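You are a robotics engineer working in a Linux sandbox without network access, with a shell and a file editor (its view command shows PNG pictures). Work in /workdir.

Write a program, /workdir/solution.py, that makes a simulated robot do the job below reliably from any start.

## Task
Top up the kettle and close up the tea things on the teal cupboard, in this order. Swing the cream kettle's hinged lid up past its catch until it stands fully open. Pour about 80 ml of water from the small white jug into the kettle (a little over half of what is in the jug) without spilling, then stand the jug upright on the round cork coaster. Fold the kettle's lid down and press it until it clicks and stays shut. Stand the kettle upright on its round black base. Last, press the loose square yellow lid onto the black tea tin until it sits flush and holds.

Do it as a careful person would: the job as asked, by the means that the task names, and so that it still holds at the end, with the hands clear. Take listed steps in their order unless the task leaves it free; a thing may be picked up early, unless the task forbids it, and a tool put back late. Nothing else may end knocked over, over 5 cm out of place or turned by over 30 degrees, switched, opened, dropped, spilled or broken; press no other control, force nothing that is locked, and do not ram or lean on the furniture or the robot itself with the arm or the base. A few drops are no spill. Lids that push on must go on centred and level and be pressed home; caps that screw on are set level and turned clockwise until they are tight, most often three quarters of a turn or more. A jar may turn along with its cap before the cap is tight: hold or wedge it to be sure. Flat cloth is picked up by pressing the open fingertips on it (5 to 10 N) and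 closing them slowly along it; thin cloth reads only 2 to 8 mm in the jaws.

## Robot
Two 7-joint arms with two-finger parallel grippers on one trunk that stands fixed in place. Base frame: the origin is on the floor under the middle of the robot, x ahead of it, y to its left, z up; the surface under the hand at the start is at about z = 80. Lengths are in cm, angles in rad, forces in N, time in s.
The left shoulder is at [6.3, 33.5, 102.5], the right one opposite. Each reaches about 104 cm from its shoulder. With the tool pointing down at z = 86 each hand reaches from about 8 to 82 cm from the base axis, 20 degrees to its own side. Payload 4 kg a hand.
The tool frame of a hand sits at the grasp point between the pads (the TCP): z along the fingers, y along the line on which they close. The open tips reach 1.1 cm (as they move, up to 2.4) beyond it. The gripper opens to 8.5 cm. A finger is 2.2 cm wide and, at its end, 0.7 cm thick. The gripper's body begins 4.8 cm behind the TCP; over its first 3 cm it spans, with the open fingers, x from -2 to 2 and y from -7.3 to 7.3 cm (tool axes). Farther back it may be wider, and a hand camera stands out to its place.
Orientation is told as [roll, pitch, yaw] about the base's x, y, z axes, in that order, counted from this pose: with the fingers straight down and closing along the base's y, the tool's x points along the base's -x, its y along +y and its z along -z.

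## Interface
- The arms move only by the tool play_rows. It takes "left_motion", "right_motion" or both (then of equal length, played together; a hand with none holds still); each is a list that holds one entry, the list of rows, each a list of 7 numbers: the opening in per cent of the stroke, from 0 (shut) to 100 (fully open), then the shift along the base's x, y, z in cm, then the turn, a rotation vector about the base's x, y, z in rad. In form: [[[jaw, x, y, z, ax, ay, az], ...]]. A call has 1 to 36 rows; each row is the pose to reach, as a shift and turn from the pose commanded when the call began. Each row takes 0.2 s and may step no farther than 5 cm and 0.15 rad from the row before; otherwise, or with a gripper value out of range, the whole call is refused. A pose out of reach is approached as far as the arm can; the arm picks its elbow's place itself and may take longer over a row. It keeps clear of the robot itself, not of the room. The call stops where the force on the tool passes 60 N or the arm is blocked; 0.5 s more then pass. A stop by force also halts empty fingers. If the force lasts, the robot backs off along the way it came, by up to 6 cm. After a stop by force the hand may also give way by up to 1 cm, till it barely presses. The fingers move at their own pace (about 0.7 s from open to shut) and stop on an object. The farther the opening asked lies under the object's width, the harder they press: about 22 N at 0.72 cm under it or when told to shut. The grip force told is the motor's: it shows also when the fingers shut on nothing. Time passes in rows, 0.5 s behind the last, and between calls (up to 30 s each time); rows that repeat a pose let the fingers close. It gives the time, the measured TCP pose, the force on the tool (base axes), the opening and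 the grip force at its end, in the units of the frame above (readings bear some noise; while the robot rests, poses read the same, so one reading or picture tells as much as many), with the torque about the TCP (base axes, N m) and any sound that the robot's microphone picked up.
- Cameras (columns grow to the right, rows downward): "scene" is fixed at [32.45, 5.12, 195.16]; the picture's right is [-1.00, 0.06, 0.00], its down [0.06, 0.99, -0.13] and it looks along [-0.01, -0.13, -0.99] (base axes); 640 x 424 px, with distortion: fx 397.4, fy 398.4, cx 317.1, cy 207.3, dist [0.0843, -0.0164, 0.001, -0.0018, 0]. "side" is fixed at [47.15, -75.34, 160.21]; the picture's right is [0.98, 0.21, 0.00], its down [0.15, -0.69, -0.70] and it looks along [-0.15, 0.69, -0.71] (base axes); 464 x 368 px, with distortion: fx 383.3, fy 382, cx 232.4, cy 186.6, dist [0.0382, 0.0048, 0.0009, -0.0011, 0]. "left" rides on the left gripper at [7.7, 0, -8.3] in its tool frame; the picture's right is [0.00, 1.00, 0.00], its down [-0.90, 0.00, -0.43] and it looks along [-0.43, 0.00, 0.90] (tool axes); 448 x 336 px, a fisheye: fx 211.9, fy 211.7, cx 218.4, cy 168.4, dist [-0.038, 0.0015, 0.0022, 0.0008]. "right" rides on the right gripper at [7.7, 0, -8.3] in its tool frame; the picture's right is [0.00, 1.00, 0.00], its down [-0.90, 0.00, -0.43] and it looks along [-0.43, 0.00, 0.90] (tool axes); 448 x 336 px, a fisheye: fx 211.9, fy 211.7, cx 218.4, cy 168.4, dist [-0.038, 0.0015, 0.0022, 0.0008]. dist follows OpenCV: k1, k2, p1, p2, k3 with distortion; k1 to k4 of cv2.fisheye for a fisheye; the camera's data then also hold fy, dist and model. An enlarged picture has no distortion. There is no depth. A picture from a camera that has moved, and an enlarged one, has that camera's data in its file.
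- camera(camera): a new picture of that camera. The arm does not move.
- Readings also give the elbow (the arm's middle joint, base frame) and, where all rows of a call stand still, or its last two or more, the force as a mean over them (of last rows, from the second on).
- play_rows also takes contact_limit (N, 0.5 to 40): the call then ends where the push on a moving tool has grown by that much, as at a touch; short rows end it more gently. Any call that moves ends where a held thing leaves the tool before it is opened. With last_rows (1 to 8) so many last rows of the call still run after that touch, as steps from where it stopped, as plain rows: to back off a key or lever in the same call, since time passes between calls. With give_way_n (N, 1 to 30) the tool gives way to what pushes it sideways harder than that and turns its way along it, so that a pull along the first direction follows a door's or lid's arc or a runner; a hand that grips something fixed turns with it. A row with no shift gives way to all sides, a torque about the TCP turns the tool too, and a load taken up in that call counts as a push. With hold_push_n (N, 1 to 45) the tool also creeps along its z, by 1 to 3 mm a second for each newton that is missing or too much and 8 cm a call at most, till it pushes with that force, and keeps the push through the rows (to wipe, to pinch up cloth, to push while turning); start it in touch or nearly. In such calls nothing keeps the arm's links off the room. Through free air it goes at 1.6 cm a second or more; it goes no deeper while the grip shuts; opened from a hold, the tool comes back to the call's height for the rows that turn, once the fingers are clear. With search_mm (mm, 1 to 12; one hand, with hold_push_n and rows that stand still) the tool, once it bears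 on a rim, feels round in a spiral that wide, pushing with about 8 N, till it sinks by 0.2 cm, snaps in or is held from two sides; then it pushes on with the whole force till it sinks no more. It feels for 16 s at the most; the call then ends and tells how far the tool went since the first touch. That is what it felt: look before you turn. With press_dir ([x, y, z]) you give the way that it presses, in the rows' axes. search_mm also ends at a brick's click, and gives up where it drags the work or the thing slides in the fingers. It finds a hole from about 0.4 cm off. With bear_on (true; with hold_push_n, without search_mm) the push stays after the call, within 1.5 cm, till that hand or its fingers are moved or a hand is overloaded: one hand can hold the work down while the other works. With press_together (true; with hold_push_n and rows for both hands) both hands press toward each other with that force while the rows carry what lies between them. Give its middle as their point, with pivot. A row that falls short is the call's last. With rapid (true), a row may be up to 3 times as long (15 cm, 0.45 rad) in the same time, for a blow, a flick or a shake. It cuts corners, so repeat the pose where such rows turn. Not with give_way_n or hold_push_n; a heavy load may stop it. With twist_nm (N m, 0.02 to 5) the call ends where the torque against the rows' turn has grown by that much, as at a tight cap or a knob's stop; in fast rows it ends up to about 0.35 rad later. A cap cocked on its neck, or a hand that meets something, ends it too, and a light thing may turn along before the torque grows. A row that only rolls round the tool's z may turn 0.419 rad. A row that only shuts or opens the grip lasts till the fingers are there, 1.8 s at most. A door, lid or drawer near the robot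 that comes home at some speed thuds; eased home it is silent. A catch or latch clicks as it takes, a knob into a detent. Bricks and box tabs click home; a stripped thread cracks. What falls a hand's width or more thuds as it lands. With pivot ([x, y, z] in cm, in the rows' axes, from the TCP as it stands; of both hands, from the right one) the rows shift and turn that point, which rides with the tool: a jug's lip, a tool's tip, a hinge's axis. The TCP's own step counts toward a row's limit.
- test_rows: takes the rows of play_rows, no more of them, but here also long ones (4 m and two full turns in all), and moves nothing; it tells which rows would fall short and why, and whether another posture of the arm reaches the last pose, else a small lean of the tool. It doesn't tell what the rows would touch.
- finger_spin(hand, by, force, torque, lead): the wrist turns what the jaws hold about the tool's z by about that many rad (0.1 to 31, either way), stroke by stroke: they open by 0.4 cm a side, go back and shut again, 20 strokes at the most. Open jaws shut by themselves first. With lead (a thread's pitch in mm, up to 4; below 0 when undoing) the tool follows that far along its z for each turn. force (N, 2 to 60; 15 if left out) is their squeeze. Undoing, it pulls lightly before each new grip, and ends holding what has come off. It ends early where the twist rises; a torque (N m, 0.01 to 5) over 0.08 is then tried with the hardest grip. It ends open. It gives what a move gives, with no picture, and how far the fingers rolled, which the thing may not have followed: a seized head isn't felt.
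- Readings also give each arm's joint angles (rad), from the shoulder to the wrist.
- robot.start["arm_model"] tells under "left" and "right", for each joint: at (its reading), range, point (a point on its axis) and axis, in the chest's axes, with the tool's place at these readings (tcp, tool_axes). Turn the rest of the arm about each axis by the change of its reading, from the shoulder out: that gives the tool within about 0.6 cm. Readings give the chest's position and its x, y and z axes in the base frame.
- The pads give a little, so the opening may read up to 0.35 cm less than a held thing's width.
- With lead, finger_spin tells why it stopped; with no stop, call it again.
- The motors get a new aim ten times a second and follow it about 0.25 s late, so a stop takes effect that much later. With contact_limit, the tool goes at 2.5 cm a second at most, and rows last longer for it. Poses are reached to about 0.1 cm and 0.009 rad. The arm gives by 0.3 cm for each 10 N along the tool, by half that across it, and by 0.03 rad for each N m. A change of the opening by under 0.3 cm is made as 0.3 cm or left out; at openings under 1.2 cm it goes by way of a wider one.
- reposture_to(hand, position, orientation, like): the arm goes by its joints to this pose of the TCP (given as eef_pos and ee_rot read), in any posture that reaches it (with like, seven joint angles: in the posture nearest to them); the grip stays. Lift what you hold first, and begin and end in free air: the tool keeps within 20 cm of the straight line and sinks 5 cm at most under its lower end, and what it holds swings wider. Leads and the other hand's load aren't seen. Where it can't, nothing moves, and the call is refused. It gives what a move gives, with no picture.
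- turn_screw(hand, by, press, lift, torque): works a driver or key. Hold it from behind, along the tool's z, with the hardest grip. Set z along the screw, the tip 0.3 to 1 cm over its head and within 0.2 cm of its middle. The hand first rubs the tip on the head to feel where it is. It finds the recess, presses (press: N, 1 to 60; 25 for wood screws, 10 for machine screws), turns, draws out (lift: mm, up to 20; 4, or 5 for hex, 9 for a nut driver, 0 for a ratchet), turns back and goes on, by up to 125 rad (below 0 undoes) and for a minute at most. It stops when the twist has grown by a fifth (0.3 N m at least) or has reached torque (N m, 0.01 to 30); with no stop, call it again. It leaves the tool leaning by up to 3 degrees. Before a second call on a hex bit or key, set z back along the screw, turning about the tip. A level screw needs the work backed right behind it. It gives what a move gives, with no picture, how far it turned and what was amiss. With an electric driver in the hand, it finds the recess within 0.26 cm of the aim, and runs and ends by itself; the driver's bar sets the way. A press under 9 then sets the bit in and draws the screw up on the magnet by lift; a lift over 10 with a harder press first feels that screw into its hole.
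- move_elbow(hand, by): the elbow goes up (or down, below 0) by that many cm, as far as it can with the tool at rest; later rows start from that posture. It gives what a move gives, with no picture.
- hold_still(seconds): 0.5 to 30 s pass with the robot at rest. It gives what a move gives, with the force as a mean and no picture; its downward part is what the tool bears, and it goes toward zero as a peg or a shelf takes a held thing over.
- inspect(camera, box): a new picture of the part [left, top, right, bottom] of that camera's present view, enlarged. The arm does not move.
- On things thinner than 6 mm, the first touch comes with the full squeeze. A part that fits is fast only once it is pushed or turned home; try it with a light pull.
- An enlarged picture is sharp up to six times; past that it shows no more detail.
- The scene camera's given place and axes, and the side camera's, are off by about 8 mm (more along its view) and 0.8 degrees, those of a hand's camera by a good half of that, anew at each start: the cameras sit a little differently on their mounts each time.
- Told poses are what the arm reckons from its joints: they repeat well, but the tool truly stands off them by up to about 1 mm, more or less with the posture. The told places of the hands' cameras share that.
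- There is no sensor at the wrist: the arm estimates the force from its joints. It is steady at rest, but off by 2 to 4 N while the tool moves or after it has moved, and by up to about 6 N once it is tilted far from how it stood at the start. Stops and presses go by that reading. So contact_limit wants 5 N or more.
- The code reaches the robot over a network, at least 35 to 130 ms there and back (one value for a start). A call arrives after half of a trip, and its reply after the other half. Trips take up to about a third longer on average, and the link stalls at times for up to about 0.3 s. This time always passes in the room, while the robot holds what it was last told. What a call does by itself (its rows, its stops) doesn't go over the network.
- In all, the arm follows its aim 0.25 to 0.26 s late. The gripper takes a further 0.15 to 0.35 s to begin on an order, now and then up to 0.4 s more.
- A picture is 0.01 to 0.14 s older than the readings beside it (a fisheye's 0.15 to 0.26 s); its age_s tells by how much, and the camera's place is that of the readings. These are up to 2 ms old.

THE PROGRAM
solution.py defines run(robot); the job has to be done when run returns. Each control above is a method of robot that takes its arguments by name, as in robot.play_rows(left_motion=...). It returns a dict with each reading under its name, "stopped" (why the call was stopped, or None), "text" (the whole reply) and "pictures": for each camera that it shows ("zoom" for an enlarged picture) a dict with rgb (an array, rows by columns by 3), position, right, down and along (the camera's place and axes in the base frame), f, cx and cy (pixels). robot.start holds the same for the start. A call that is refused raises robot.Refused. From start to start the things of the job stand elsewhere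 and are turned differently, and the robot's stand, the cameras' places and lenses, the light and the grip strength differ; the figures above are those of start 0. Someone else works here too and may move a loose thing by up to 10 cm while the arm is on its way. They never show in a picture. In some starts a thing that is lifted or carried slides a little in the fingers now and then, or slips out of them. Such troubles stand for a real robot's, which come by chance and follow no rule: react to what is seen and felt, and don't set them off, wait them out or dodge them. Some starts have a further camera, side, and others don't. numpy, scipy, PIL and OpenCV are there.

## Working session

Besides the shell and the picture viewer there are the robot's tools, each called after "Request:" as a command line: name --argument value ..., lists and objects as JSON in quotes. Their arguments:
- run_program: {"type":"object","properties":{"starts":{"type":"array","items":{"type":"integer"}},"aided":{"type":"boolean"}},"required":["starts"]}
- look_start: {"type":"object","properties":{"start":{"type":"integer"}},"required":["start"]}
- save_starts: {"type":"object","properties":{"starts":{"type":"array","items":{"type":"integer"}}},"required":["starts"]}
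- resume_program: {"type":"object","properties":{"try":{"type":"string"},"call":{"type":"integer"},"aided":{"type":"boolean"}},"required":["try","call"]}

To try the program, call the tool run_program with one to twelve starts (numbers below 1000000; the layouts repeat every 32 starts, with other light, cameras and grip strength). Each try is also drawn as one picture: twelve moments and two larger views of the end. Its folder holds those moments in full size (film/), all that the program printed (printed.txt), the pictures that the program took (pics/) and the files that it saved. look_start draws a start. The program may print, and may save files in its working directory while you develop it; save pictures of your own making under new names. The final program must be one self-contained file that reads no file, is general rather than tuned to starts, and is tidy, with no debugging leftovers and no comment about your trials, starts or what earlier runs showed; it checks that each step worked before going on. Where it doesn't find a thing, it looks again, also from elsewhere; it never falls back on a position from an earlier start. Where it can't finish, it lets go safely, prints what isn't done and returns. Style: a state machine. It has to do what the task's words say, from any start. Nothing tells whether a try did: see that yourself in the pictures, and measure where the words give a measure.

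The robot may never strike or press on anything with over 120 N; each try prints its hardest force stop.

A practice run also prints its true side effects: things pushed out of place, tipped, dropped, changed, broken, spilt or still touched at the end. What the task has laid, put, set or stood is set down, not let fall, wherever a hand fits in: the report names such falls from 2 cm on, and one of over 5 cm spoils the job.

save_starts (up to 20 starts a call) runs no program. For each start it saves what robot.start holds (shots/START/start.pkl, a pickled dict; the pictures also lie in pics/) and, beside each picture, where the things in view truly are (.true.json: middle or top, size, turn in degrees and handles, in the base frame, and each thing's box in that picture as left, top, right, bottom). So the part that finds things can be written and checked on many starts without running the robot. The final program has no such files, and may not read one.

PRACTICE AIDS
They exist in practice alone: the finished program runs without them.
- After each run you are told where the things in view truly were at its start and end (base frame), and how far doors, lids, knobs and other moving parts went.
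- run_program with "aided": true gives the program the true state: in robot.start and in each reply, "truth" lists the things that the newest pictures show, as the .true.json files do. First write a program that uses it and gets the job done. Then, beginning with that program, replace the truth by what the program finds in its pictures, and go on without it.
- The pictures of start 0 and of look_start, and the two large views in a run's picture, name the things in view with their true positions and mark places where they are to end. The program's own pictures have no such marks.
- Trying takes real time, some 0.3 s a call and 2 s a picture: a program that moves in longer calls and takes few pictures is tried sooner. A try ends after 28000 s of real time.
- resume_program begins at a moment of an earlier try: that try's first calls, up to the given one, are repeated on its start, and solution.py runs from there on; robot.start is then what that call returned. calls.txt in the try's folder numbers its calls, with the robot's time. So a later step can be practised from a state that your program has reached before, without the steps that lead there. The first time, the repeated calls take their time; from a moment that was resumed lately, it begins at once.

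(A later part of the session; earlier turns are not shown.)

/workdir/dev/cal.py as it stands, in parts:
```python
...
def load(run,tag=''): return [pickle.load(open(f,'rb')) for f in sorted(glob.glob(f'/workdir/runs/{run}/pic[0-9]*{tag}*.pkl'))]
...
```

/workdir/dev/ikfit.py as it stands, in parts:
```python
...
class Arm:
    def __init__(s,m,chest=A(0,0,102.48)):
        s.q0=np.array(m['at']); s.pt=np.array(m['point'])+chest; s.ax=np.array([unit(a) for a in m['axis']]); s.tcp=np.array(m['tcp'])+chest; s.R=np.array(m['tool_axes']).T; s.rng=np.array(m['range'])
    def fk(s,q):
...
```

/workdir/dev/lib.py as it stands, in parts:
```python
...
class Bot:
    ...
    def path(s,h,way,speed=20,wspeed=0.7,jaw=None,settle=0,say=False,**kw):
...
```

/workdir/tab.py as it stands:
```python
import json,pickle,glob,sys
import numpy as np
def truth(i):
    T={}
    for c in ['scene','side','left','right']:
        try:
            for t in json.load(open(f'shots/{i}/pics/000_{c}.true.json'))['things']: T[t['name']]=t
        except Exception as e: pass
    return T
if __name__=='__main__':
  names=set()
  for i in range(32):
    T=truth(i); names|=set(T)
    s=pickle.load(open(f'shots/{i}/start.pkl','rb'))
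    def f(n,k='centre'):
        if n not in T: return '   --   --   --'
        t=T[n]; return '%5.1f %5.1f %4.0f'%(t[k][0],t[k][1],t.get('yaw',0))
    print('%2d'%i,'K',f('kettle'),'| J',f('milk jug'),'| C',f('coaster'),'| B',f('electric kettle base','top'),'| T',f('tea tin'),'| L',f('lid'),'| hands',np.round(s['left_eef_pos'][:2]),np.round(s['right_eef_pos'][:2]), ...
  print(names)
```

```bash
mkdir -p /workdir/src; cd /workdir; cat > src/a_geometry.py <<'E'
"""Top up the kettle and close up the tea things.

Lengths are in cm and angles in rad. A pose is a 4 x 4 matrix in the robot's base frame. A thing's own
frame stands in the middle of its foot, with z up and x toward its handle.
"""
from collections import Counter, namedtuple
from itertools import islice, product

import cv2
import numpy as np
from scipy.ndimage import gaussian_filter1d, map_coordinates
from scipy.optimize import least_squares
from scipy.spatial.transform import Rotation

TABLE = 80.0
SIDES = {"left": 1, "right": -1}
OTHER = {"left": "right", "right": "left"}
FINGERS_DOWN = np.diag([-1.0, 1.0, -1.0])


class Trouble(Exception):
    """A step did not work out."""


# ----------------------------------------------------------------------------- geometry

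def rigid(rotation, position):
    pose = np.eye(4)
    pose[:3, :3], pose[:3, 3] = rotation, position
    return pose


def shift(x=0.0, y=0.0, z=0.0):
    return rigid(np.eye(3), (x, y, z))


def turn(x=0.0, y=0.0, z=0.0, about=(0.0, 0.0, 0.0)):
    """The turn by the rotation vector (x, y, z) about a point."""
    rotation = Rotation.from_rotvec([x, y, z]).as_matrix()
    return rigid(rotation, np.asarray(about) - rotation @ about)


def standing(x, y, yaw=0.0, z=TABLE):
    return shift(x, y, z) @ turn(z=yaw)


def inverse(pose):
    return np.linalg.inv(pose)


def apply(pose, points):
    return np.asarray(points, float) @ np.swapaxes(pose[..., :3, :3], -1, -2) + (
        pose[..., None, :3, 3] if pose.ndim > 2 else pose[:3, 3])


def unit(vectors):
    return vectors / (np.linalg.norm(vectors, axis=-1, keepdims=True) + 1e-12)


def circle(count):
    return np.arange(count) * 2 * np.pi / count


def yaw_of(pose):
    return np.arctan2(pose[1, 0], pose[0, 0])


def tilt_of(pose):
    return np.arccos(np.clip(abs(pose[2, 2]), 0, 1))


def rotation_between(first, second):
    return Rotation.from_matrix(second[..., :3, :3] @ np.swapaxes(first[..., :3, :3], -1, -2)).as_rotvec()


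def apart(first, second):
    """Distance and angle between two poses."""
    return (np.linalg.norm(first[..., :3, 3] - second[..., :3, 3], axis=-1),
            np.linalg.norm(rotation_between(first, second), axis=-1))


def tool_at(point, camera_side, lean=(0.0, 0.0), beyond=0.0):
    """The tool with its camera toward an azimuth, its wrist tipped along x and y, and point beyond its TCP."""
    upright = turn(z=camera_side + np.pi) @ rigid(FINGERS_DOWN, 0)
    return shift(*point) @ turn(-lean[1], lean[0]) @ upright @ shift(z=-beyond)


def steps_along(poses, length, angle, eased=False):
    """The poses after the first on the way through all of them, at most a length and an angle apart."""
    poses = np.asarray(poses)
    turns = rotation_between(poses[:-1], poses[1:])
    moves = np.diff(poses[:, :3, 3], axis=0)
    spans = np.maximum(np.linalg.norm(moves, axis=1) / length, np.linalg.norm(turns, axis=1) / angle) + 1e-9
    pace = np.ones(max(1, int(np.ceil(spans.sum()))))
    if eased:
        pace = np.r_[0.3, 0.7, pace[2:], 0.7, 0.3]
    where = np.interp(np.cumsum(pace) / pace.sum() * spans.sum(), np.r_[0, np.cumsum(spans)], np.arange(len(poses)))
    index = np.minimum(where.astype(int), len(spans) - 1)
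    part = (where - index)[:, None]
    steps = poses[index]
    steps[:, :3, :3] = Rotation.from_rotvec(turns[index] * part).as_matrix() @ steps[:, :3, :3]
    steps[:, :3, 3] += moves[index] * part
    return steps


E
cat > src/b_planner.py <<'E'
# ----------------------------------------------------------------------------- shapes

# What stands in the way, as upright cylinders in the thing's frame: x, y, radius, bottom, top.
KETTLE_BODY = [(0, 0, 7.9, 0, 6), (0, 0, 7.4, 6, 12), (0, 0, 6.8, 12, 17), (0, 0, 6.2, 17, 19.9),
               (-6.4, 0, 1.8, 15.5, 19.8), (7.3, 0, 1.3, 16.8, 20.3), (9.7, 0, 1.4, 16.5, 19.4),
               (12.1, 0, 1.6, 4, 19), (9.5, 0, 1.6, 3, 6), (4.5, -8.9, 1.8, 0, 3.2)]
SHUT_LID = [(0, 0, 4.0, 19.9, 21.1), (-1.35, 0, 1.3, 21, 22.8)]
OPEN_LID = [(5.3, y, 1.3, 19.9, 30.3) for y in (-4.6, -2.3, 0, 2.3, 4.6)] + [(7.0, 0, 1.3, 26.2, 28.8)]
CYLINDERS = {
    "jug": [(0, 0, 3.8, 0, 6), (0, 0, 3.2, 6, 10), (-3.0, 0, 1.0, 8.5, 10), (4.6, 0, 1.0, 2.5, 9.4),
            (6.6, 0, 1.0, 3.5, 9)],
    "tin": [(x, y, 2.6, 0, 11.4) for x in (-1.6, 1.6) for y in (-1.6, 1.6)],
    "lid": [(0, 0, 5.3, 0, 1.9)],
    "coaster": [(0, 0, 5.0, 0, 0.6)],
    "base": [(0, 0, 9.0, 0, 2.3)],
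    "timer": [(0, 0, 3.6, 0, 5.5)],
    "spoon": [(0, 0, 7.0, 0, 1.5)],
    "plug": [(0, 0, 4.5, -6, 4.5)],
}

# What is carried, as spheres in the thing's frame: x, y, z, radius.
SPHERES = {
    "jug": [(0, 0, 3.8, 3.8), (0, 0, 6.7, 3.2), (-3.2, 0, 9.4, 0.8), (6.0, 0, 7.6, 1.6), (6.0, 0, 4.8, 1.4)]
    + [(r * np.cos(a), r * np.sin(a), z, 0.8) for a in circle(6) for r, z in ((2.3, 9.3), (2.0, 0.8))],
    "lid": [(x, y, 0.9, 0.9) for x in (-3.2, 0, 3.2) for y in (-3.2, 0, 3.2)],
    "kettle": [(0, 0, 7.5, 7.4), (0, 0, 14.5, 6.7), (-6.6, 0, 18.4, 1.6), (11.9, 0, 17, 1.8), (12.1, 0, 12, 1.6),
               (11.5, 0, 6, 1.8), (4.6, -9.1, 2.2, 1.4)]
    + [(r * np.cos(a), r * np.sin(a), z, 1.8) for a in circle(10) for r, z in ((6.0, 1.8), (4.4, 18.5))],
}
FINGER_SPHERES = 4


def hand_spheres(gap):
    """The hand as spheres in the tool frame, the fingers first."""
    tip, knuckle = 2.4 - 1.3 * (gap / 8.5) ** 2, 6.0 + 1.3 * gap / 8.5
    paired = [(0, gap / 2 + 0.3, tip - 1.1, 1.1), (0, gap / 2 + 0.9, tip - 3.6, 1.4),
              (0, knuckle - 1.9, -5.2, 1.7), (0, knuckle - 1.9, -8.4, 1.9), (0, 1.8, -6.9, 2.1),
              (-3.9, 1.2, -9.5, 1.6), (-3.9, 1.2, -11.0, 1.6), (6.3, 3.0, -15.1, 1.9)]
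    middle = [(8.0, 0, -9.8, 2.0), (5.3, 0, -11.8, 2.2), (6.3, 0, -15.1, 1.9), (0, 0, -11.8, 3.8), (0, 0, -15.2, 3.9),
              (0, 0, -19.0, 4.2), (0, 0, -23.0, 4.8), (0, 0, -27.0, 5.0), (0, 0, -31.0, 5.6)]
    return np.array([(x, side * y, z, r) for x, y, z, r in paired for side in (-1, 1)] + middle)


class World:
    """Where the things stand, and how much room they leave."""

    ROBOT = [(6, 33, 6.5, 0, 108), (6, -33, 6.5, 0, 108), (-3, 0, 6, 0, 200)]

    def __init__(self):
        self.poses = {}
        self.wall = 62.0
        self.kettle_open = False

    def cylinders(self, name):
        if name == "kettle":
            return KETTLE_BODY + (OPEN_LID if self.kettle_open else SHUT_LID)
        return CYLINDERS[name]

    def room(self, centres, radii, exempt=None, on_table=None):
        """The free distance round each sphere. exempt maps a thing to the spheres that may touch it."""
        room = np.minimum(self.wall - centres[..., 0], centres[..., 2] - TABLE + (0 if on_table is None else 9 * on_table))
        for x, y, radius, _, top in self.ROBOT:
            side = np.hypot(centres[..., 0] - x, centres[..., 1] - y) - radius
            room = np.minimum(room, np.maximum(side, centres[..., 2] - top))
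        for name, pose in self.poses.items():
            parts = np.array(self.cylinders(name))
            middles = apply(pose, parts[:, :3] * (1, 1, 0))
            extent = (np.hypot(parts[:, 0], parts[:, 1]) + parts[:, 2]).max()
            near = centres[..., 2] - radii < pose[2, 3] + parts[:, 4].max() + 5
            near &= np.hypot(centres[..., 0] - pose[0, 3], centres[..., 1] - pose[1, 3]) - radii < extent + 5
            if exempt and name in exempt:
                near &= ~exempt[name]
            offsets = centres[near][:, None] - middles
            side = np.hypot(offsets[..., 0], offsets[..., 1]) - parts[:, 2]
            ends = np.maximum(offsets[..., 2] - parts[:, 4], parts[:, 3] - offsets[..., 2])
            distance = np.where((side > 0) & (ends > 0), np.hypot(side, ends), np.maximum(side, ends))
            room[near] = np.minimum(room[near], distance.min(axis=1))
        return room - radii


# ----------------------------------------------------------------------------- planning

class Arm:
    """One arm's kinematics, for many postures at once."""

    def __init__(self, model, chest):
        self.rest = np.array(model["at"])
        self.limits = np.array(model["range"])
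        self.points = np.array(model["point"]) + chest
        self.axes = unit(np.array(model["axis"]))
        self.tool = rigid(np.array(model["tool_axes"]).T, np.array(model["tcp"]) + chest)
        self.shoulder = self.points[1]
        self.twists = np.zeros((7, 4, 4))
        self.twists[:, :3, :3] = np.cross(np.eye(3), self.axes[:, None])
        self.twists[:, :3, 3] = np.cross(self.points, self.axes)

    def chain(self, joints):
        """The tool's pose, and a point on each joint with its axis."""
        change = (joints - self.rest)[..., None, None]
        links = np.eye(4) + np.sin(change) * self.twists + (1 - np.cos(change)) * (self.twists @ self.twists)
        for index in range(1, 7):
            links[:, index] = links[:, index - 1] @ links[:, index]
        points = np.einsum("njab,jb->nja", links[..., :3, :3], self.points) + links[..., :3, 3]
        return links[:, 6] @ self.tool, points, np.einsum("njab,jb->nja", links[..., :3, :3], self.axes)

    def follow(self, start, paths):
        """The postures along tool paths of equal length, with the least joint motion as the robot does it."""
        joints, postures, places = np.tile(start, (len(paths), 1)), [], []
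        for goal in np.swapaxes(paths, 0, 1):
            for _ in range(2):
                tool, points, axes = self.chain(joints)
                twist = 0.5 * np.cross(tool[:, :3, :3], goal[:, :3, :3], axis=1).sum(axis=2)
                error = np.concatenate([(goal[:, :3, 3] - tool[:, :3, 3]) / 100, twist], axis=1)
                jacobian = np.concatenate([np.cross(axes, tool[:, None, :3, 3] - points) / 100, axes], axis=2)
                square = np.swapaxes(jacobian, 1, 2) @ jacobian + 1e-5 * np.eye(6)
                joints = joints + np.clip((jacobian @ np.linalg.solve(square, error[..., None]))[..., 0], -0.6, 0.6)
            postures.append(joints)
            places.append(points[:, (1, 3, 5)])
        return np.stack(postures, axis=1), np.stack(places, axis=1)

    @staticmethod
    def link_centres(places):
        """Points along the upper arm and the forearm, from the places of shoulder, elbow and wrist."""
        weights = [(0.6, 0.4, 0), (0.3, 0.7, 0), (0, 1, 0), (0, 0.75, 0.25), (0, 0.5, 0.5), (0, 0.25, 0.75)]
        return np.einsum("kj,...ja->...ka", np.array(weights), places)


Load = namedtuple("Load", "name in_tool")
Option = namedtuple("Option", "poses cost detail", defaults=(0.0, None))
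Route = namedtuple("Route", "hand way poses detail joints cost")


class Planner:
    """Picks, from ways of doing a step, those that the arm can reach and follow without touching anything."""

    def __init__(self, world, arms):
        self.world, self.arms = world, arms
        self.joints = {hand: arm.rest for hand, arm in arms.items()}
        self.random = np.random.default_rng(0)

    def body(self, hand):
        """Spheres that cover an arm as it stands."""
        tool, points, _ = self.arms[hand].chain(self.joints[hand][None])
        spheres = hand_spheres(8.5)
        links = Arm.link_centres(points[0, (1, 3, 5), :])
        return np.vstack([apply(tool[0], spheres[:, :3]), links]), np.r_[spheres[:, 3], np.full(len(links), 6.0)]

    def hand_room(self, poses, gap, load=None, touch=(), ignore=(), seated=False):
        """The free distance round the hand and its load at each pose. Fingers and load may meet things in touch."""
        spheres = hand_spheres(gap)
        count = len(spheres)
        if load:
            carried = np.array(SPHERES[load.name])
            spheres = np.vstack([spheres, np.c_[apply(load.in_tool, carried[:, :3]), carried[:, 3]]])
        index = np.arange(len(spheres))
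        working = (index < FINGER_SPHERES) | (index >= count)
        exempt = {name: working for name in touch}
        exempt.update({name: index >= 0 for name in list(ignore) + ([load.name] if load else [])})
        return self.world.room(apply(poses, spheres[:, :3]), spheres[:, 3], exempt, working if seated else None).min(axis=-1)

    def detour(self, hand, start, goal, style, level):
        """Poses to pass between start and goal. With level, the tool turns only about the vertical."""
        if style == 0:
            return [goal]
        draw = self.random.uniform
        low = max(start[2, 3], goal[2, 3])
        height = draw(low, max(low + 3, 118.0 if style > 3 else 108.0))
        middle = steps_along([start, start, goal], apart(start, goal)[0] / 1.99 + 1e-6, 9)[0]
        middle[2, 3] = height
        if style > 2:
            middle[:2, 3] = np.minimum(middle[:2, 3] + draw((-14, -12), (4, 12)), (self.world.wall - 14, 60))
        if style % 2 == 0 and level:
            middle[:3, :3] = turn(z=draw(-np.pi, np.pi))[:3, :3] @ middle[:3, :3]
        elif style % 2 == 0:
            home = unit(self.arms[hand].shoulder[:2] - middle[:2, 3])
            middle = tool_at(middle[:3, 3], draw(-np.pi, np.pi), draw(0, 0.6) * home + draw(-0.35, 0.35, 2))
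        above = [shift(z=draw(0.5, 1.0) * (height - end[2, 3])) @ end for end in (start, goal)]
        return above[:1] * (start[2, 3] < height - 4) + [middle] + above[1:] * (goal[2, 3] < height - 4) + [goal]

    def routes(self, hand, options, gap, load=None, touch=(), ignore=(), joints=None, tight=0.5, keep=20, tries=10):
        """The options that can be done, cheapest first, each with the way from the present posture to its start."""
        arm = self.arms[hand]
        joints = self.joints[hand] if joints is None else joints
        start = arm.chain(joints[None])[0][0]
        ranked = []
        for option in options:
            poses = np.array(option.poses)
            reach = np.linalg.norm(poses[:, :3, 3] - 31 * poses[:, :3, 2] - arm.shoulder, axis=1)
            if reach.min() > 26.5 and reach.max() < 72.5:
                steps = steps_along(np.concatenate([poses[:1], poses]), 2.0, 0.1)
                room = self.hand_room(steps, gap, load, touch, ignore, seated=True).min()
                if room > tight:
                    strain = max(0, reach.max() - 66) / 6 + max(0, 32 - reach.min()) / 6
                    ranked.append((option.cost + strain + max(0, 2.5 - room), option, steps))
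        ranked.sort(key=lambda entry: entry[0])

        candidates = []
        for cost, option, steps in ranked[:keep]:
            ends = self.hand_room(np.array([start, option.poses[0]]), gap, load, ignore=ignore)
            needed = min(1.8, ends.min() - 0.15)
            for style in range(tries):
                way = self.detour(hand, start, option.poses[0], style, level=load is not None)
                travel = steps_along([start] + way, 3.0, 0.12)
                room = self.hand_room(travel, gap, load, ignore=ignore)
                if room.min() > needed:
                    crowding = 0.05 * np.maximum(0, 3.5 - room).sum()
                    candidates.append((cost + crowding + 0.015 * len(travel), option, way, np.concatenate([travel, steps])))
        if not candidates:
            return []

        length = max(len(path) for *_, path in candidates)
        paths = np.array([path[np.minimum(np.arange(length), len(path) - 1)] for *_, path in candidates])
        postures, places = arm.follow(joints, paths)
        slack = np.minimum(postures - arm.limits[:, 0], arm.limits[:, 1] - postures)
        first_slack = np.minimum(joints - arm.limits[:, 0], arm.limits[:, 1] - joints)
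        slack = np.where(slack > first_slack - 0.02, np.maximum(slack, 0.15), slack).min(axis=(1, 2))
        jumps = np.abs(np.diff(postures, axis=1, prepend=np.tile(joints, (len(paths), 1, 1)))).max(axis=2)
        links = Arm.link_centres(places)
        link_room = self.world.room(links[:, :, 1:], 5.5, {name: np.True_ for name in ignore}).min(axis=(1, 2))
        centres, radii = self.body(OTHER[hand])
        own = np.concatenate([links, apply(paths, [(0, 0, -z) for z in (2, 10, 20, 31)])], axis=2)[:, ::2]
        squares = (own ** 2).sum(axis=-1)[..., None] + (centres ** 2).sum(axis=-1) - 2 * own @ centres.T
        arm_room = (np.sqrt(np.maximum(squares, 0)) - radii - 8).min(axis=(1, 2, 3))

        best = {}
        for index, (cost, option, way, _) in enumerate(candidates):
            if slack[index] > 0.1 and jumps[index].max() < 0.45 and link_room[index] > 1 and arm_room[index] > 0:
                cost += (0.08 * jumps[index].sum() + 4 * max(0, 0.4 - slack[index])
                         + 5 * max(0, jumps[index].max() - 0.22) + 0.5 * max(0, abs(postures[index, -1, 2]) - 0.6))
                if id(option) not in best or cost < best[id(option)].cost:
                    best[id(option)] = Route(hand, way, option.poses, option.detail, postures[index, -1], cost)
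        return sorted(best.values(), key=lambda route: route.cost)


E
cat > src/c_options.py <<'E'
# ----------------------------------------------------------------------------- ways of doing each step

HINGE, KNOB, LID_SWING = (6.05, 0, 19.9), (-1.35, 0, 22.25), np.radians(82)
KETTLE_TOE, KETTLE_HANG, KETTLE_LIFT = (-7.3, 0, 0), np.radians(30), 3.5
JUG_LIP, POUR_END = (-3.95, 0, 10), np.radians(88)
COASTER_TOP, BASE_FLOOR, TIN_SEAT = 0.6, 1.7, 10.0
STAND_OFF = 9.0


def backed(pose, distance=STAND_OFF):
    return pose @ shift(z=-distance)


def knob_pose(swing, camera_side, leans, sideways):
    """The tool on the knob of the lid at that angle, in the kettle's frame."""
    part = swing / LID_SWING
    lean = (leans[0] + part * (leans[1] - leans[0]), sideways * (0.35 + 0.65 * part))
    return tool_at(apply(turn(y=swing, about=HINGE), KNOB), camera_side, lean, beyond=1.55 + 0.3 * abs(sideways))


def swing_options(kettle, opening):
    """Take the knob, swing the lid along its arc and draw back."""
    angles = np.linspace(0, LID_SWING, 13)[::1 if opening else -1]
    for side, first, last, sideways in product((0, np.pi), (-0.25, 0, 0.25), (0, 0.25, 0.5), (0, -0.3, 0.3, -0.55, 0.55)):
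        arc = [kettle @ knob_pose(angle, side, (first, last), sideways) for angle in angles]
        yield Option([backed(arc[0], 5)] + arc + [backed(arc[-1], 5)], 2 * abs(first) + last + 4 * abs(sideways), arc[0])


def press_options(point):
    """Press down on a point with the tips of the shut fingers."""
    for side, (size, toward) in product(circle(12), [(0, 0)] + list(product((0.15, 0.3), circle(6)))):
        touch = tool_at(point, side, size * np.array([np.cos(toward), np.sin(toward)]), beyond=2.4)
        yield Option([shift(z=3) @ touch, touch], 5 * size)


def carry_options(hold, stands, lift):
    """Lower a held thing onto one of the stands and draw the hand back. hold is the tool in the thing's frame."""
    for stand in stands:
        yield Option([shift(z=lift) @ stand @ hold, stand @ hold], 0.0, stand)


def take_options(stands, holds, lift):
    """Reach for a thing by one of the holds and lift it."""
    for (stand, extra), (hold, cost) in product(stands, holds):
        pose = stand @ hold
        yield Option([backed(pose), pose, shift(z=lift) @ pose], cost + extra, (stand, hold))


# From above round the neck, to move the upright jug.
JUG_TOP_HOLDS = [(tool_at((0, 0, 8.8), side, (lean, 0)), 4 * abs(lean))
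                 for side in (0, np.pi) for lean in (0, -0.2, 0.2)]
# From the side with one finger through the handle: the jug cannot swivel between the pads as it pours.
JUG_SIDE_HOLDS = [(tool_at((0, 0, 6.15), -side * np.pi / 2, (0, side * lean)), cost)
                  for side in (-1, 1) for lean, cost in ((1.0, 0), (1.15, 0.2), (0.88, 0.8))]
KETTLE_HOLDS = [(tool_at((8.3, 0, 18.7), side, (lean, 0)), 2 * abs(lean - 0.25))
                for side in (0, np.pi) for lean in (0.25, 0.5, 0, -0.15)]
LID_HOLDS = [(tool_at((0, 0, 1.45 + 1.1 * abs(lean)), side, lean * np.array([np.cos(side), np.sin(side)])), 3 * abs(lean))
             for side in circle(4) for lean in (0, -0.2, 0.2, -0.4, 0.4)]


def pouring_jug(mouth, tilt, height):
    """The jug at that tilt, its lip over the kettle's mouth, which is a pose with x toward the jug."""
    back = np.interp(tilt, (0, 0.45, 0.8, 1.1), (5.0, 3.5, 2.5, 2.0))
    rise = max(height, np.interp(tilt, (0, 0.45, 0.8, 1.1), (12.5, 10.0, 6.5, 4.5)))
    return mouth @ shift(back, 0, rise) @ turn(y=-tilt) @ shift(*-np.array(JUG_LIP))


def pour_options(kettle, hold):
    for side, off, height in product(circle(24), (0.5, 1.5), (4.5, 6.0, 7.5)):
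        mouth = kettle @ shift(-off, 0, 19.7) @ turn(z=side)
        tilts = np.linspace(0, POUR_END, 9)
        poses = [pouring_jug(mouth, tilt, height) @ hold for tilt in np.r_[tilts, tilts[-2::-1]]]
        yield Option(poses, 0.6 * (height - 4.5) + 0.5 * off, (mouth, height))


def rocking(kettle, hold, toe_shift=0.0):
    """The tool while it rocks the kettle over the front of its foot, from upright to the angle at which it hangs."""
    return [kettle @ shift(toe_shift * min(1, 2 * part)) @ turn(y=-part * KETTLE_HANG, about=KETTLE_TOE) @ hold
            for part in np.linspace(0, 1, 7)]


def kettle_take_options(kettle):
    for hold, cost in KETTLE_HOLDS:
        rock = rocking(kettle, hold)
        yield Option([backed(rock[0], 6)] + rock + [shift(z=KETTLE_LIFT) @ rock[-1]], cost, (kettle, hold))


def kettle_put_options(hold, stands):
    for stand in stands:
        rock = rocking(stand, hold, toe_shift=0.5)[::-1]
        yield Option([shift(z=TABLE + KETTLE_LIFT - stand[2, 3]) @ rock[0]] + rock, 0.0, stand)


def park_options(hand):
    side = SIDES[hand]
    for camera, y, z in product((0, 0.8 * side, 1.6 * side, -0.8 * side), (40, 46), (118, 122)):
        yield Option([tool_at((36, side * y, z), camera, (-0.15, 0))], abs(camera))


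E
cat > dev/plan_test.py <<'E'
import sys,time,pickle; sys.path.insert(0,'/workdir')
exec(''.join(open(f'/workdir/src/{n}.py').read() for n in('a_geometry','b_planner','c_options')))
from tab import truth
def setup(i):
    s=pickle.load(open(f'/workdir/shots/{i}/start.pkl','rb')); T=truth(i); w=World()
    off={6:(0,0),7:(5,0),9:(5,-5),12:(15,0),13:(0,0),20:(0,5),29:(5,0)}.get(i) or (T['lid']['centre'][0]-46,T['lid']['centre'][1]-27)
    def P(n,o=0,k='centre'):
        y=np.radians(T[n]['yaw']); return standing(*T[n][k][:2],y)@shift(-o)
    w.poses=dict(kettle=P('kettle',2.8),jug=P('milk jug',1.8),coaster=P('coaster'),base=P('electric kettle base',0,'top'),tin=P('tea tin'),lid=standing(46+off[0],27+off[1]),timer=standing(57+off[0],38+off[1]),spoon=standing(35+off[0],37+off[1]),plug=standing(68.3+off[0],-46+off[1],0,98))
    w.wall=68.1+off[0]
    return w,Planner(w,{h:Arm(s['arm_model'][h],np.array(s['chest position'])) for h in SIDES})
def both(pl,opts,*a,**k):
    opts=list(opts); return sorted([r for h in SIDES for r in pl.routes(h,opts,*a,**k)],key=lambda r:r.cost)
def fmt(r): return '--' if not r else '%s%.1f(%d)'%(r[0].hand[0],r[0].cost,len(r))
if __name__=='__main__':
  for i in map(int,sys.argv[1:]) if len(sys.argv)>1 else range(32):
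    t=time.time(); w,pl=setup(i); out=[]
    for h in SIDES:
        r=pl.routes(h,park_options(h),8.5)
        if r: pl.joints[h]=r[0].joints
        else: out.append('nopark')
    K=w.poses['kettle']
    out.append('open '+fmt(both(pl,swing_options(K,True),4.5,touch=['kettle'],tight=.3))); w.kettle_open=True
    picks=both(pl,take_options([(w.poses['jug'],0)],JUG_SIDE_HOLDS,3),8.5,touch=['jug'],tight=.3); out.append('pick '+fmt(picks)); ok=None
    for p in picks:
        hold=p.detail[1]; L=Load('jug',inverse(hold))
        pour=pl.routes(p.hand,pour_options(K,hold),7.1,L,joints=p.joints)
        if not pour: continue
        C=w.poses['coaster']; put=pl.routes(p.hand,carry_options(hold,[C@shift(z=.6)@turn(z=a) for a in circle(24)],4),8.5,L,touch=['coaster'],joints=pour[0].joints)
        if put: ok='pour %s h%.1f put %s'%(fmt(pour),pour[0].detail[1],fmt(put)); break
    out.append(ok or 'NO-DIRECT')
    out.append('close '+fmt(both(pl,swing_options(K,False),4.5,touch=['kettle'],ignore=['jug'],tight=.3))); w.kettle_open=False; w.poses['jug']=w.poses['coaster']
    picks=both(pl,kettle_take_options(K),5,touch=['kettle'],tight=.2); out.append('ktake '+fmt(picks)); ok=None
    for p in picks:
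        hold=p.detail[1]; B=w.poses['base']
        put=pl.routes(p.hand,kettle_put_options(hold,[B@shift(z=1.7)@turn(z=a) for a in circle(24)]),5,Load('kettle',inverse(hold)),touch=['base'],joints=p.joints)
        if put: ok='put '+fmt(put); break
    out.append(ok or 'NO-KPUT'); w.poses['kettle']=w.poses['base']
    picks=both(pl,take_options([(w.poses['lid'],0)],LID_HOLDS,3),8.5,touch=['lid']); out.append('ltake '+fmt(picks)); ok=None
    for p in picks:
        hold=p.detail[1]; B=w.poses['tin']
        put=pl.routes(p.hand,carry_options(hold,[B@shift(z=10)@turn(z=a) for a in circle(4)],4),8.5,Load('lid',inverse(hold)),touch=['tin'],joints=p.joints,tight=.2)
        if put: ok='put '+fmt(put); break
    out.append(ok or 'NO-LPUT')
    print(i,' | '.join(out),'%.0fs'%(time.time()-t),flush=True)
E
OMP_NUM_THREADS=1 timeout 570 python dev/plan_test.py
```

```text
Traceback (most recent call last):
  File "/workdir/dev/plan_test.py", line 19, in <module>
    r=pl.routes(h,park_options(h),8.5)
  File "<string>", line 307, in routes
  File "<string>", line 283, in detour
TypeError: can't multiply sequence by non-int of type 'numpy.bool'
```

```bash
cd /workdir; python - <<'E'
s=open('src/b_planner.py').read()
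s=s.replace("""        above = [shift(z=draw(0.5, 1.0) * (height - end[2, 3])) @ end for end in (start, goal)]
        return above[:1] * (start[2, 3] < height - 4) + [middle] + above[1:] * (goal[2, 3] < height - 4) + [goal]
""","""        rise, fall = ([shift(z=draw(0.5, 1.0) * (height - end[2, 3])) @ end] if end[2, 3] < height - 4 else []
                      for end in (start, goal))
        return rise + [middle] + fall + [goal]
""")
s=s.replace("""        middle = steps_along([start, start, goal], apart(start, goal)[0] / 1.99 + 1e-6, 9)[0]
        middle[2, 3] = height
""","""        middle = turn(*rotation_between(start, goal) / 2) @ start
        middle[:3, 3] = *(start[:2, 3] + goal[:2, 3]) / 2, height
""")
open('src/b_planner.py','w').write(s)
E
OMP_NUM_THREADS=1 timeout 570 python dev/plan_test.py
```

```text
0 open r0.4(37) | pick r2.2(3) | NO-DIRECT | close r1.2(37) | ktake r0.6(7) | put r1.5(6) | ltake l0.3(23) | put l4.3(1) 4s
1 open r0.5(33) | pick -- | NO-DIRECT | close r1.3(25) | ktake r0.4(8) | put r0.4(17) | ltake l0.3(24) | put l2.5(2) 3s
2 open r1.1(32) | pick -- | NO-DIRECT | close r2.0(25) | ktake r2.4(1) | NO-KPUT | ltake l0.3(22) | put l0.3(4) 2s
3 open r0.3(37) | pick l2.0(3) | NO-DIRECT | close r1.2(35) | ktake r1.0(4) | put r2.7(2) | ltake l0.3(21) | put l0.4(4) 3s
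4 open r2.7(7) | pick r5.0(1) | NO-DIRECT | close r3.6(8) | ktake r1.5(2) | put r0.4(6) | ltake l0.3(28) | put l0.5(3) 3s
5 open r0.5(35) | pick -- | NO-DIRECT | close r1.2(28) | ktake r1.6(2) | put r0.9(16) | ltake l0.3(21) | put l3.3(1) 3s
6 open r0.4(38) | pick -- | NO-DIRECT | close r1.3(35) | ktake r1.1(6) | put r0.8(17) | ltake l1.0(14) | put l0.3(4) 3s
7 open l3.2(13) | pick r4.1(3) | pour r3.2(10) h6.0 put r0.4(10) | close l4.9(8) | ktake -- | NO-KPUT | ltake l0.3(25) | put l2.5(1) 3s
8 open r1.5(20) | pick r3.4(2) | NO-DIRECT | close r2.4(20) | ktake r1.0(4) | put r0.4(3) | ltake l0.3(30) | put l0.7(3) 3s
9 open r2.2(13) | pick l3.5(1) | NO-DIRECT | close r2.9(12) | ktake -- | NO-KPUT | ltake l0.3(24) | put l0.9(4) 2s
10 open r2.7(16) | pick -- | NO-DIRECT | close r4.7(12) | ktake r1.9(2) | put r1.3(6) | ltake l0.3(26) | put l0.4(4) 2s
11 open r0.4(28) | pick l4.3(3) | NO-DIRECT | close r1.2(26) | ktake r0.5(10) | put r0.4(18) | ltake l0.2(19) | put l0.3(4) 4s
12 open -- | pick r2.1(3) | NO-DIRECT | close -- | ktake r2.7(2) | put r1.1(7) | ltake l0.3(13) | put l2.7(1) 3s
13 open r1.7(32) | pick r2.3(3) | NO-DIRECT | close r3.4(22) | ktake r3.5(3) | put r0.5(11) | ltake l0.7(20) | put l1.4(1) 3s
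14 open r0.2(35) | pick l1.9(3) | NO-DIRECT | close r1.0(36) | ktake r1.0(3) | put r1.0(20) | ltake l0.3(28) | put l3.4(1) 4s
15 open r0.5(25) | pick l2.9(2) | pour l3.6(6) h4.5 put l1.9(4) | close r1.1(23) | ktake r0.4(11) | put r0.4(17) | ltake l0.3(19) | put l0.5(4) 4s
16 open r0.5(36) | pick -- | NO-DIRECT | close r1.1(28) | ktake r0.8(8) | put r0.7(12) | ltake l0.3(23) | put l1.3(3) 3s
17 open r2.4(8) | pick r3.6(4) | pour r3.4(2) h4.5 put r0.5(7) | close r4.3(7) | ktake r1.5(2) | put r0.6(3) | ltake l0.2(23) | put l0.4(4) 3s
18 open r1.5(32) | pick r2.2(4) | NO-DIRECT | close r3.2(23) | ktake r1.3(6) | put r0.8(7) | ltake l1.1(7) | put l0.4(4) 3s
19 open r0.9(38) | pick -- | NO-DIRECT | close r1.8(26) | ktake r1.7(1) | put r1.2(16) | ltake l0.3(22) | put l0.4(4) 3s
20 open l1.2(40) | pick l2.5(4) | NO-DIRECT | close l2.2(30) | ktake r1.7(6) | put r0.4(11) | ltake l0.3(20) | put l2.8(1) 4s
21 open l2.5(15) | pick -- | NO-DIRECT | close l4.1(10) | ktake l2.8(1) | NO-KPUT | ltake l0.6(23) | put l1.7(3) 2s
22 open l1.3(38) | pick -- | NO-DIRECT | close l3.0(33) | ktake -- | NO-KPUT | ltake l0.2(22) | put l0.8(3) 2s
23 open r0.8(17) | pick l2.1(3) | pour l5.6(2) h6.0 put l0.3(10) | close r1.6(17) | ktake r0.9(4) | put r0.5(17) | ltake l0.3(23) | put l0.3(4) 3s
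24 open l1.7(22) | pick r2.5(3) | pour r3.4(11) h6.0 put r1.4(7) | close l3.4(16) | ktake r1.3(6) | put r0.5(11) | ltake l0.3(17) | put l2.2(1) 3s
25 open l4.9(4) | pick l2.9(3) | pour l2.6(10) h6.0 put l1.5(10) | close l6.0(3) | ktake r3.3(1) | put r0.4(7) | ltake l0.3(22) | put l2.9(1) 3s
26 open r1.2(23) | pick -- | NO-DIRECT | close r2.1(21) | ktake r0.9(5) | put r0.3(19) | ltake l0.3(20) | put l0.4(4) 3s
27 open r0.3(33) | pick l2.3(3) | NO-DIRECT | close r1.1(31) | ktake r1.2(6) | put r0.6(10) | ltake l0.2(20) | put l0.4(4) 3s
28 open r2.1(12) | pick r3.3(2) | pour r5.5(1) h6.0 put r1.8(4) | close r3.1(10) | ktake r2.4(1) | put r0.7(10) | ltake l0.9(6) | put l0.4(4) 3s
29 open r1.3(34) | pick -- | NO-DIRECT | close r3.1(26) | ktake -- | NO-KPUT | ltake l0.3(23) | put l1.6(3) 2s
30 open r0.3(31) | pick r2.2(3) | NO-DIRECT | close r1.1(33) | ktake r0.4(11) | put r0.4(19) | ltake l3.5(3) | put l1.5(3) 5s
31 open r4.1(6) | pick -- | NO-DIRECT | close r4.6(5) | ktake r2.9(1) | put r0.5(3) | ltake l1.1(3) | put l0.7(3) 1s
```

```bash
cd /workdir; python - <<'E'
s=open('src/c_options.py').read()
a=s.index('def rocking'); b=s.index('def park_options')
s=s[:a]+'''def rocking(kettle, hold, drag=0.0, swing=0.0):
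    """The tool while it rocks the kettle over its toe to the angle at which it hangs, dragging and swinging it."""
    return [kettle @ turn(z=swing * max(0, 1.2 * part - 0.2), about=KETTLE_TOE) @ shift(drag * part)
            @ turn(y=-part * KETTLE_HANG, about=KETTLE_TOE) @ hold for part in np.linspace(0, 1, 7)]


def kettle_take_options(kettle):
    for (hold, cost), drag, swing in product(KETTLE_HOLDS, (0, 5, 10), (0, -0.5, 0.5, -1.0, 1.0)):
        rock = rocking(kettle, hold, drag, swing)
        poses = [backed(rock[0], 6)] + rock + [shift(z=KETTLE_LIFT) @ rock[-1]]
        yield Option(poses, cost + 0.2 * drag + 2 * abs(swing), (kettle, hold))


def kettle_put_options(hold, stands):
    for stand in stands:
        rock = rocking(stand, hold, drag=0.6)[::-1]
        yield Option([shift(z=TABLE + KETTLE_LIFT - stand[2, 3]) @ rock[0]] + rock, 0.0, stand)


'''+s[b:]
s=s.replace("for side in (0, np.pi) for lean in (0.25, 0.5, 0, -0.15)]","for side in (0, np.pi) for lean in (0.25, 0.5, 0.75, 0, -0.15)]")
open('src/c_options.py','w').write(s)
E
cat > dev/plan_test2.py <<'E'
from plan_test import *
for i in map(int,sys.argv[1:]) if len(sys.argv)>1 else range(32):
    t=time.time(); w,pl=setup(i); out=[]
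    for h in SIDES: pl.joints[h]=pl.routes(h,park_options(h),8.5)[0].joints
    K=w.poses['kettle']; w.kettle_open=True
    for h in SIDES:
        for k,(hold,c) in enumerate(JUG_SIDE_HOLDS):
            r=pl.routes(h,pour_options(K,hold),7.1,None,ignore=['jug'])
            L=Load('jug',inverse(hold)); r=[x for x in r if pl.hand_room(np.array(x.poses),7.1,L).min()>.5]
            out.append('%.1f'%r[0].cost if r else ' - ')
            if k%3==2: out.append('|')
    print('%2d'%i,np.round(K[:2,3]),'%4.0f'%np.degrees(yaw_of(K)),' '.join(out),'%.0fs'%(time.time()-t),flush=True)
E
OMP_NUM_THREADS=1 timeout 570 python dev/plan_test2.py
```

```text
 0 [ 38. -13.]  177  -   -   -  | 4.6 3.6  -  |  -  5.5  -  |  -   -   -  | 3s
 1 [ 46. -17.]   90  -   -   -  |  -   -   -  | 4.3 4.3 5.3 | 3.0 3.1 2.7 | 5s
 2 [ 56. -12.]  178  -   -   -  |  -   -   -  |  -   -   -  |  -   -   -  | 2s
 3 [ 50. -11.]  163  -   -   -  |  -   -   -  |  -   -   -  |  -   -   -  | 3s
 4 [ 53. -15.]   -2 2.6 2.6 2.8 | 3.0 3.4 2.8 | 3.0 4.4 3.2 | 3.7 3.8 3.0 | 7s
 5 [ 53. -10.]  180  -   -   -  |  -   -   -  |  -   -   -  |  -   -   -  | 3s
 6 [41. -9.]  172  -   -   -  |  -   -   -  |  -   -   -  |  -   -   -  | 3s
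 7 [59. -5.]   27  -  5.3 5.3 | 3.7 4.1  -  | 2.0 3.0 1.7 | 1.7 2.1 1.8 | 7s
 8 [ 55. -18.]  -56 1.8 2.2 1.8 | 1.8 2.3 1.9 | 5.3  -  4.2 |  -   -   -  | 7s
 9 [ 64. -15.] -154  -   -   -  |  -   -   -  |  -   -   -  |  -   -   -  | 2s
10 [ 53. -17.]   28  -   -   -  |  -   -   -  | 2.8 2.8 2.2 | 2.4 2.6 2.2 | 6s
11 [35. -5.]   -2  -   -   -  |  -   -   -  |  -   -   -  |  -   -   -  | 4s
12 [61. -5.]    0 2.6 2.3 2.2 | 2.4 2.6 2.1 | 1.8 2.4 1.7 | 2.7 2.5 1.8 | 7s
13 [ 58. -10.]  108  -   -   -  |  -   -   -  |  -   -   -  |  -   -   -  | 3s
14 [ 45. -14.] -179  -   -   -  |  -   -   -  |  -   -   -  |  -   -   -  | 2s
15 [35. -9.]  -21 3.6 3.9 3.8 |  -   -   -  |  -   -   -  |  -   -   -  | 5s
16 [40. -8.]  -96 1.8 2.4 1.7 | 3.1 3.9 3.5 |  -   -   -  |  -   -   -  | 8s
17 [52. -4.]   -3 3.3 2.6 2.4 | 2.9 3.4 2.6 | 3.1 3.6 3.3 | 3.6 3.5 3.4 | 7s
18 [ 59. -14.]   96  -   -   -  |  -   -   -  |  -  5.6  -  | 5.5 3.7  -  | 4s
19 [ 56. -13.]  159  -   -   -  |  -   -   -  |  -   -   -  |  -   -   -  | 2s
20 [53. -1.]   95  -   -   -  |  -   -   -  |  -   -  3.9 | 2.7 2.9  -  | 4s
21 [54. -7.]   28  -   -   -  |  -   -   -  | 3.1 3.2 2.1 | 1.9 2.6 2.1 | 7s
22 [59. -2.]  117  -   -   -  |  -   -   -  |  -   -   -  |  -   -   -  | 2s
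23 [ 46. -15.]    0 4.0 3.1  -  | 3.6 4.1 3.5 | 5.2  -  4.5 | 4.6 4.6 3.7 | 7s
24 [50. -7.]   27  -   -   -  | 3.7 4.0  -  | 2.8 3.1 2.7 | 3.0 3.2 2.6 | 8s
25 [54. -9.]    2 2.8 2.7 2.8 | 2.7 3.8 3.0 | 2.8 3.1 2.3 | 3.2 3.0 2.8 | 8s
26 [ 46. -10.]    0 4.9 4.4 3.0 | 3.8 3.8 3.7 | 3.9  -  3.8 | 4.6 5.5 3.8 | 7s
27 [45. -3.] -175  -   -   -  |  -   -   -  |  -   -   -  |  -   -   -  | 2s
28 [ 52. -24.]   13 3.5 3.5  -  | 4.2 3.6  -  | 3.0 3.3 2.5 | 2.9 2.8 2.6 | 6s
29 [62. -7.]  160  -   -   -  |  -   -   -  |  -   -   -  |  -   -   -  | 2s
30 [ 35. -10.]   -4 5.0 4.9  -  |  -   -   -  |  -   -   -  |  -   -   -  | 4s
31 [55. -7.]   -7 2.7 2.2 2.2 | 2.6 2.9 2.3 | 2.6 3.1 2.6 | 3.6 3.4 2.7 | 7s
```

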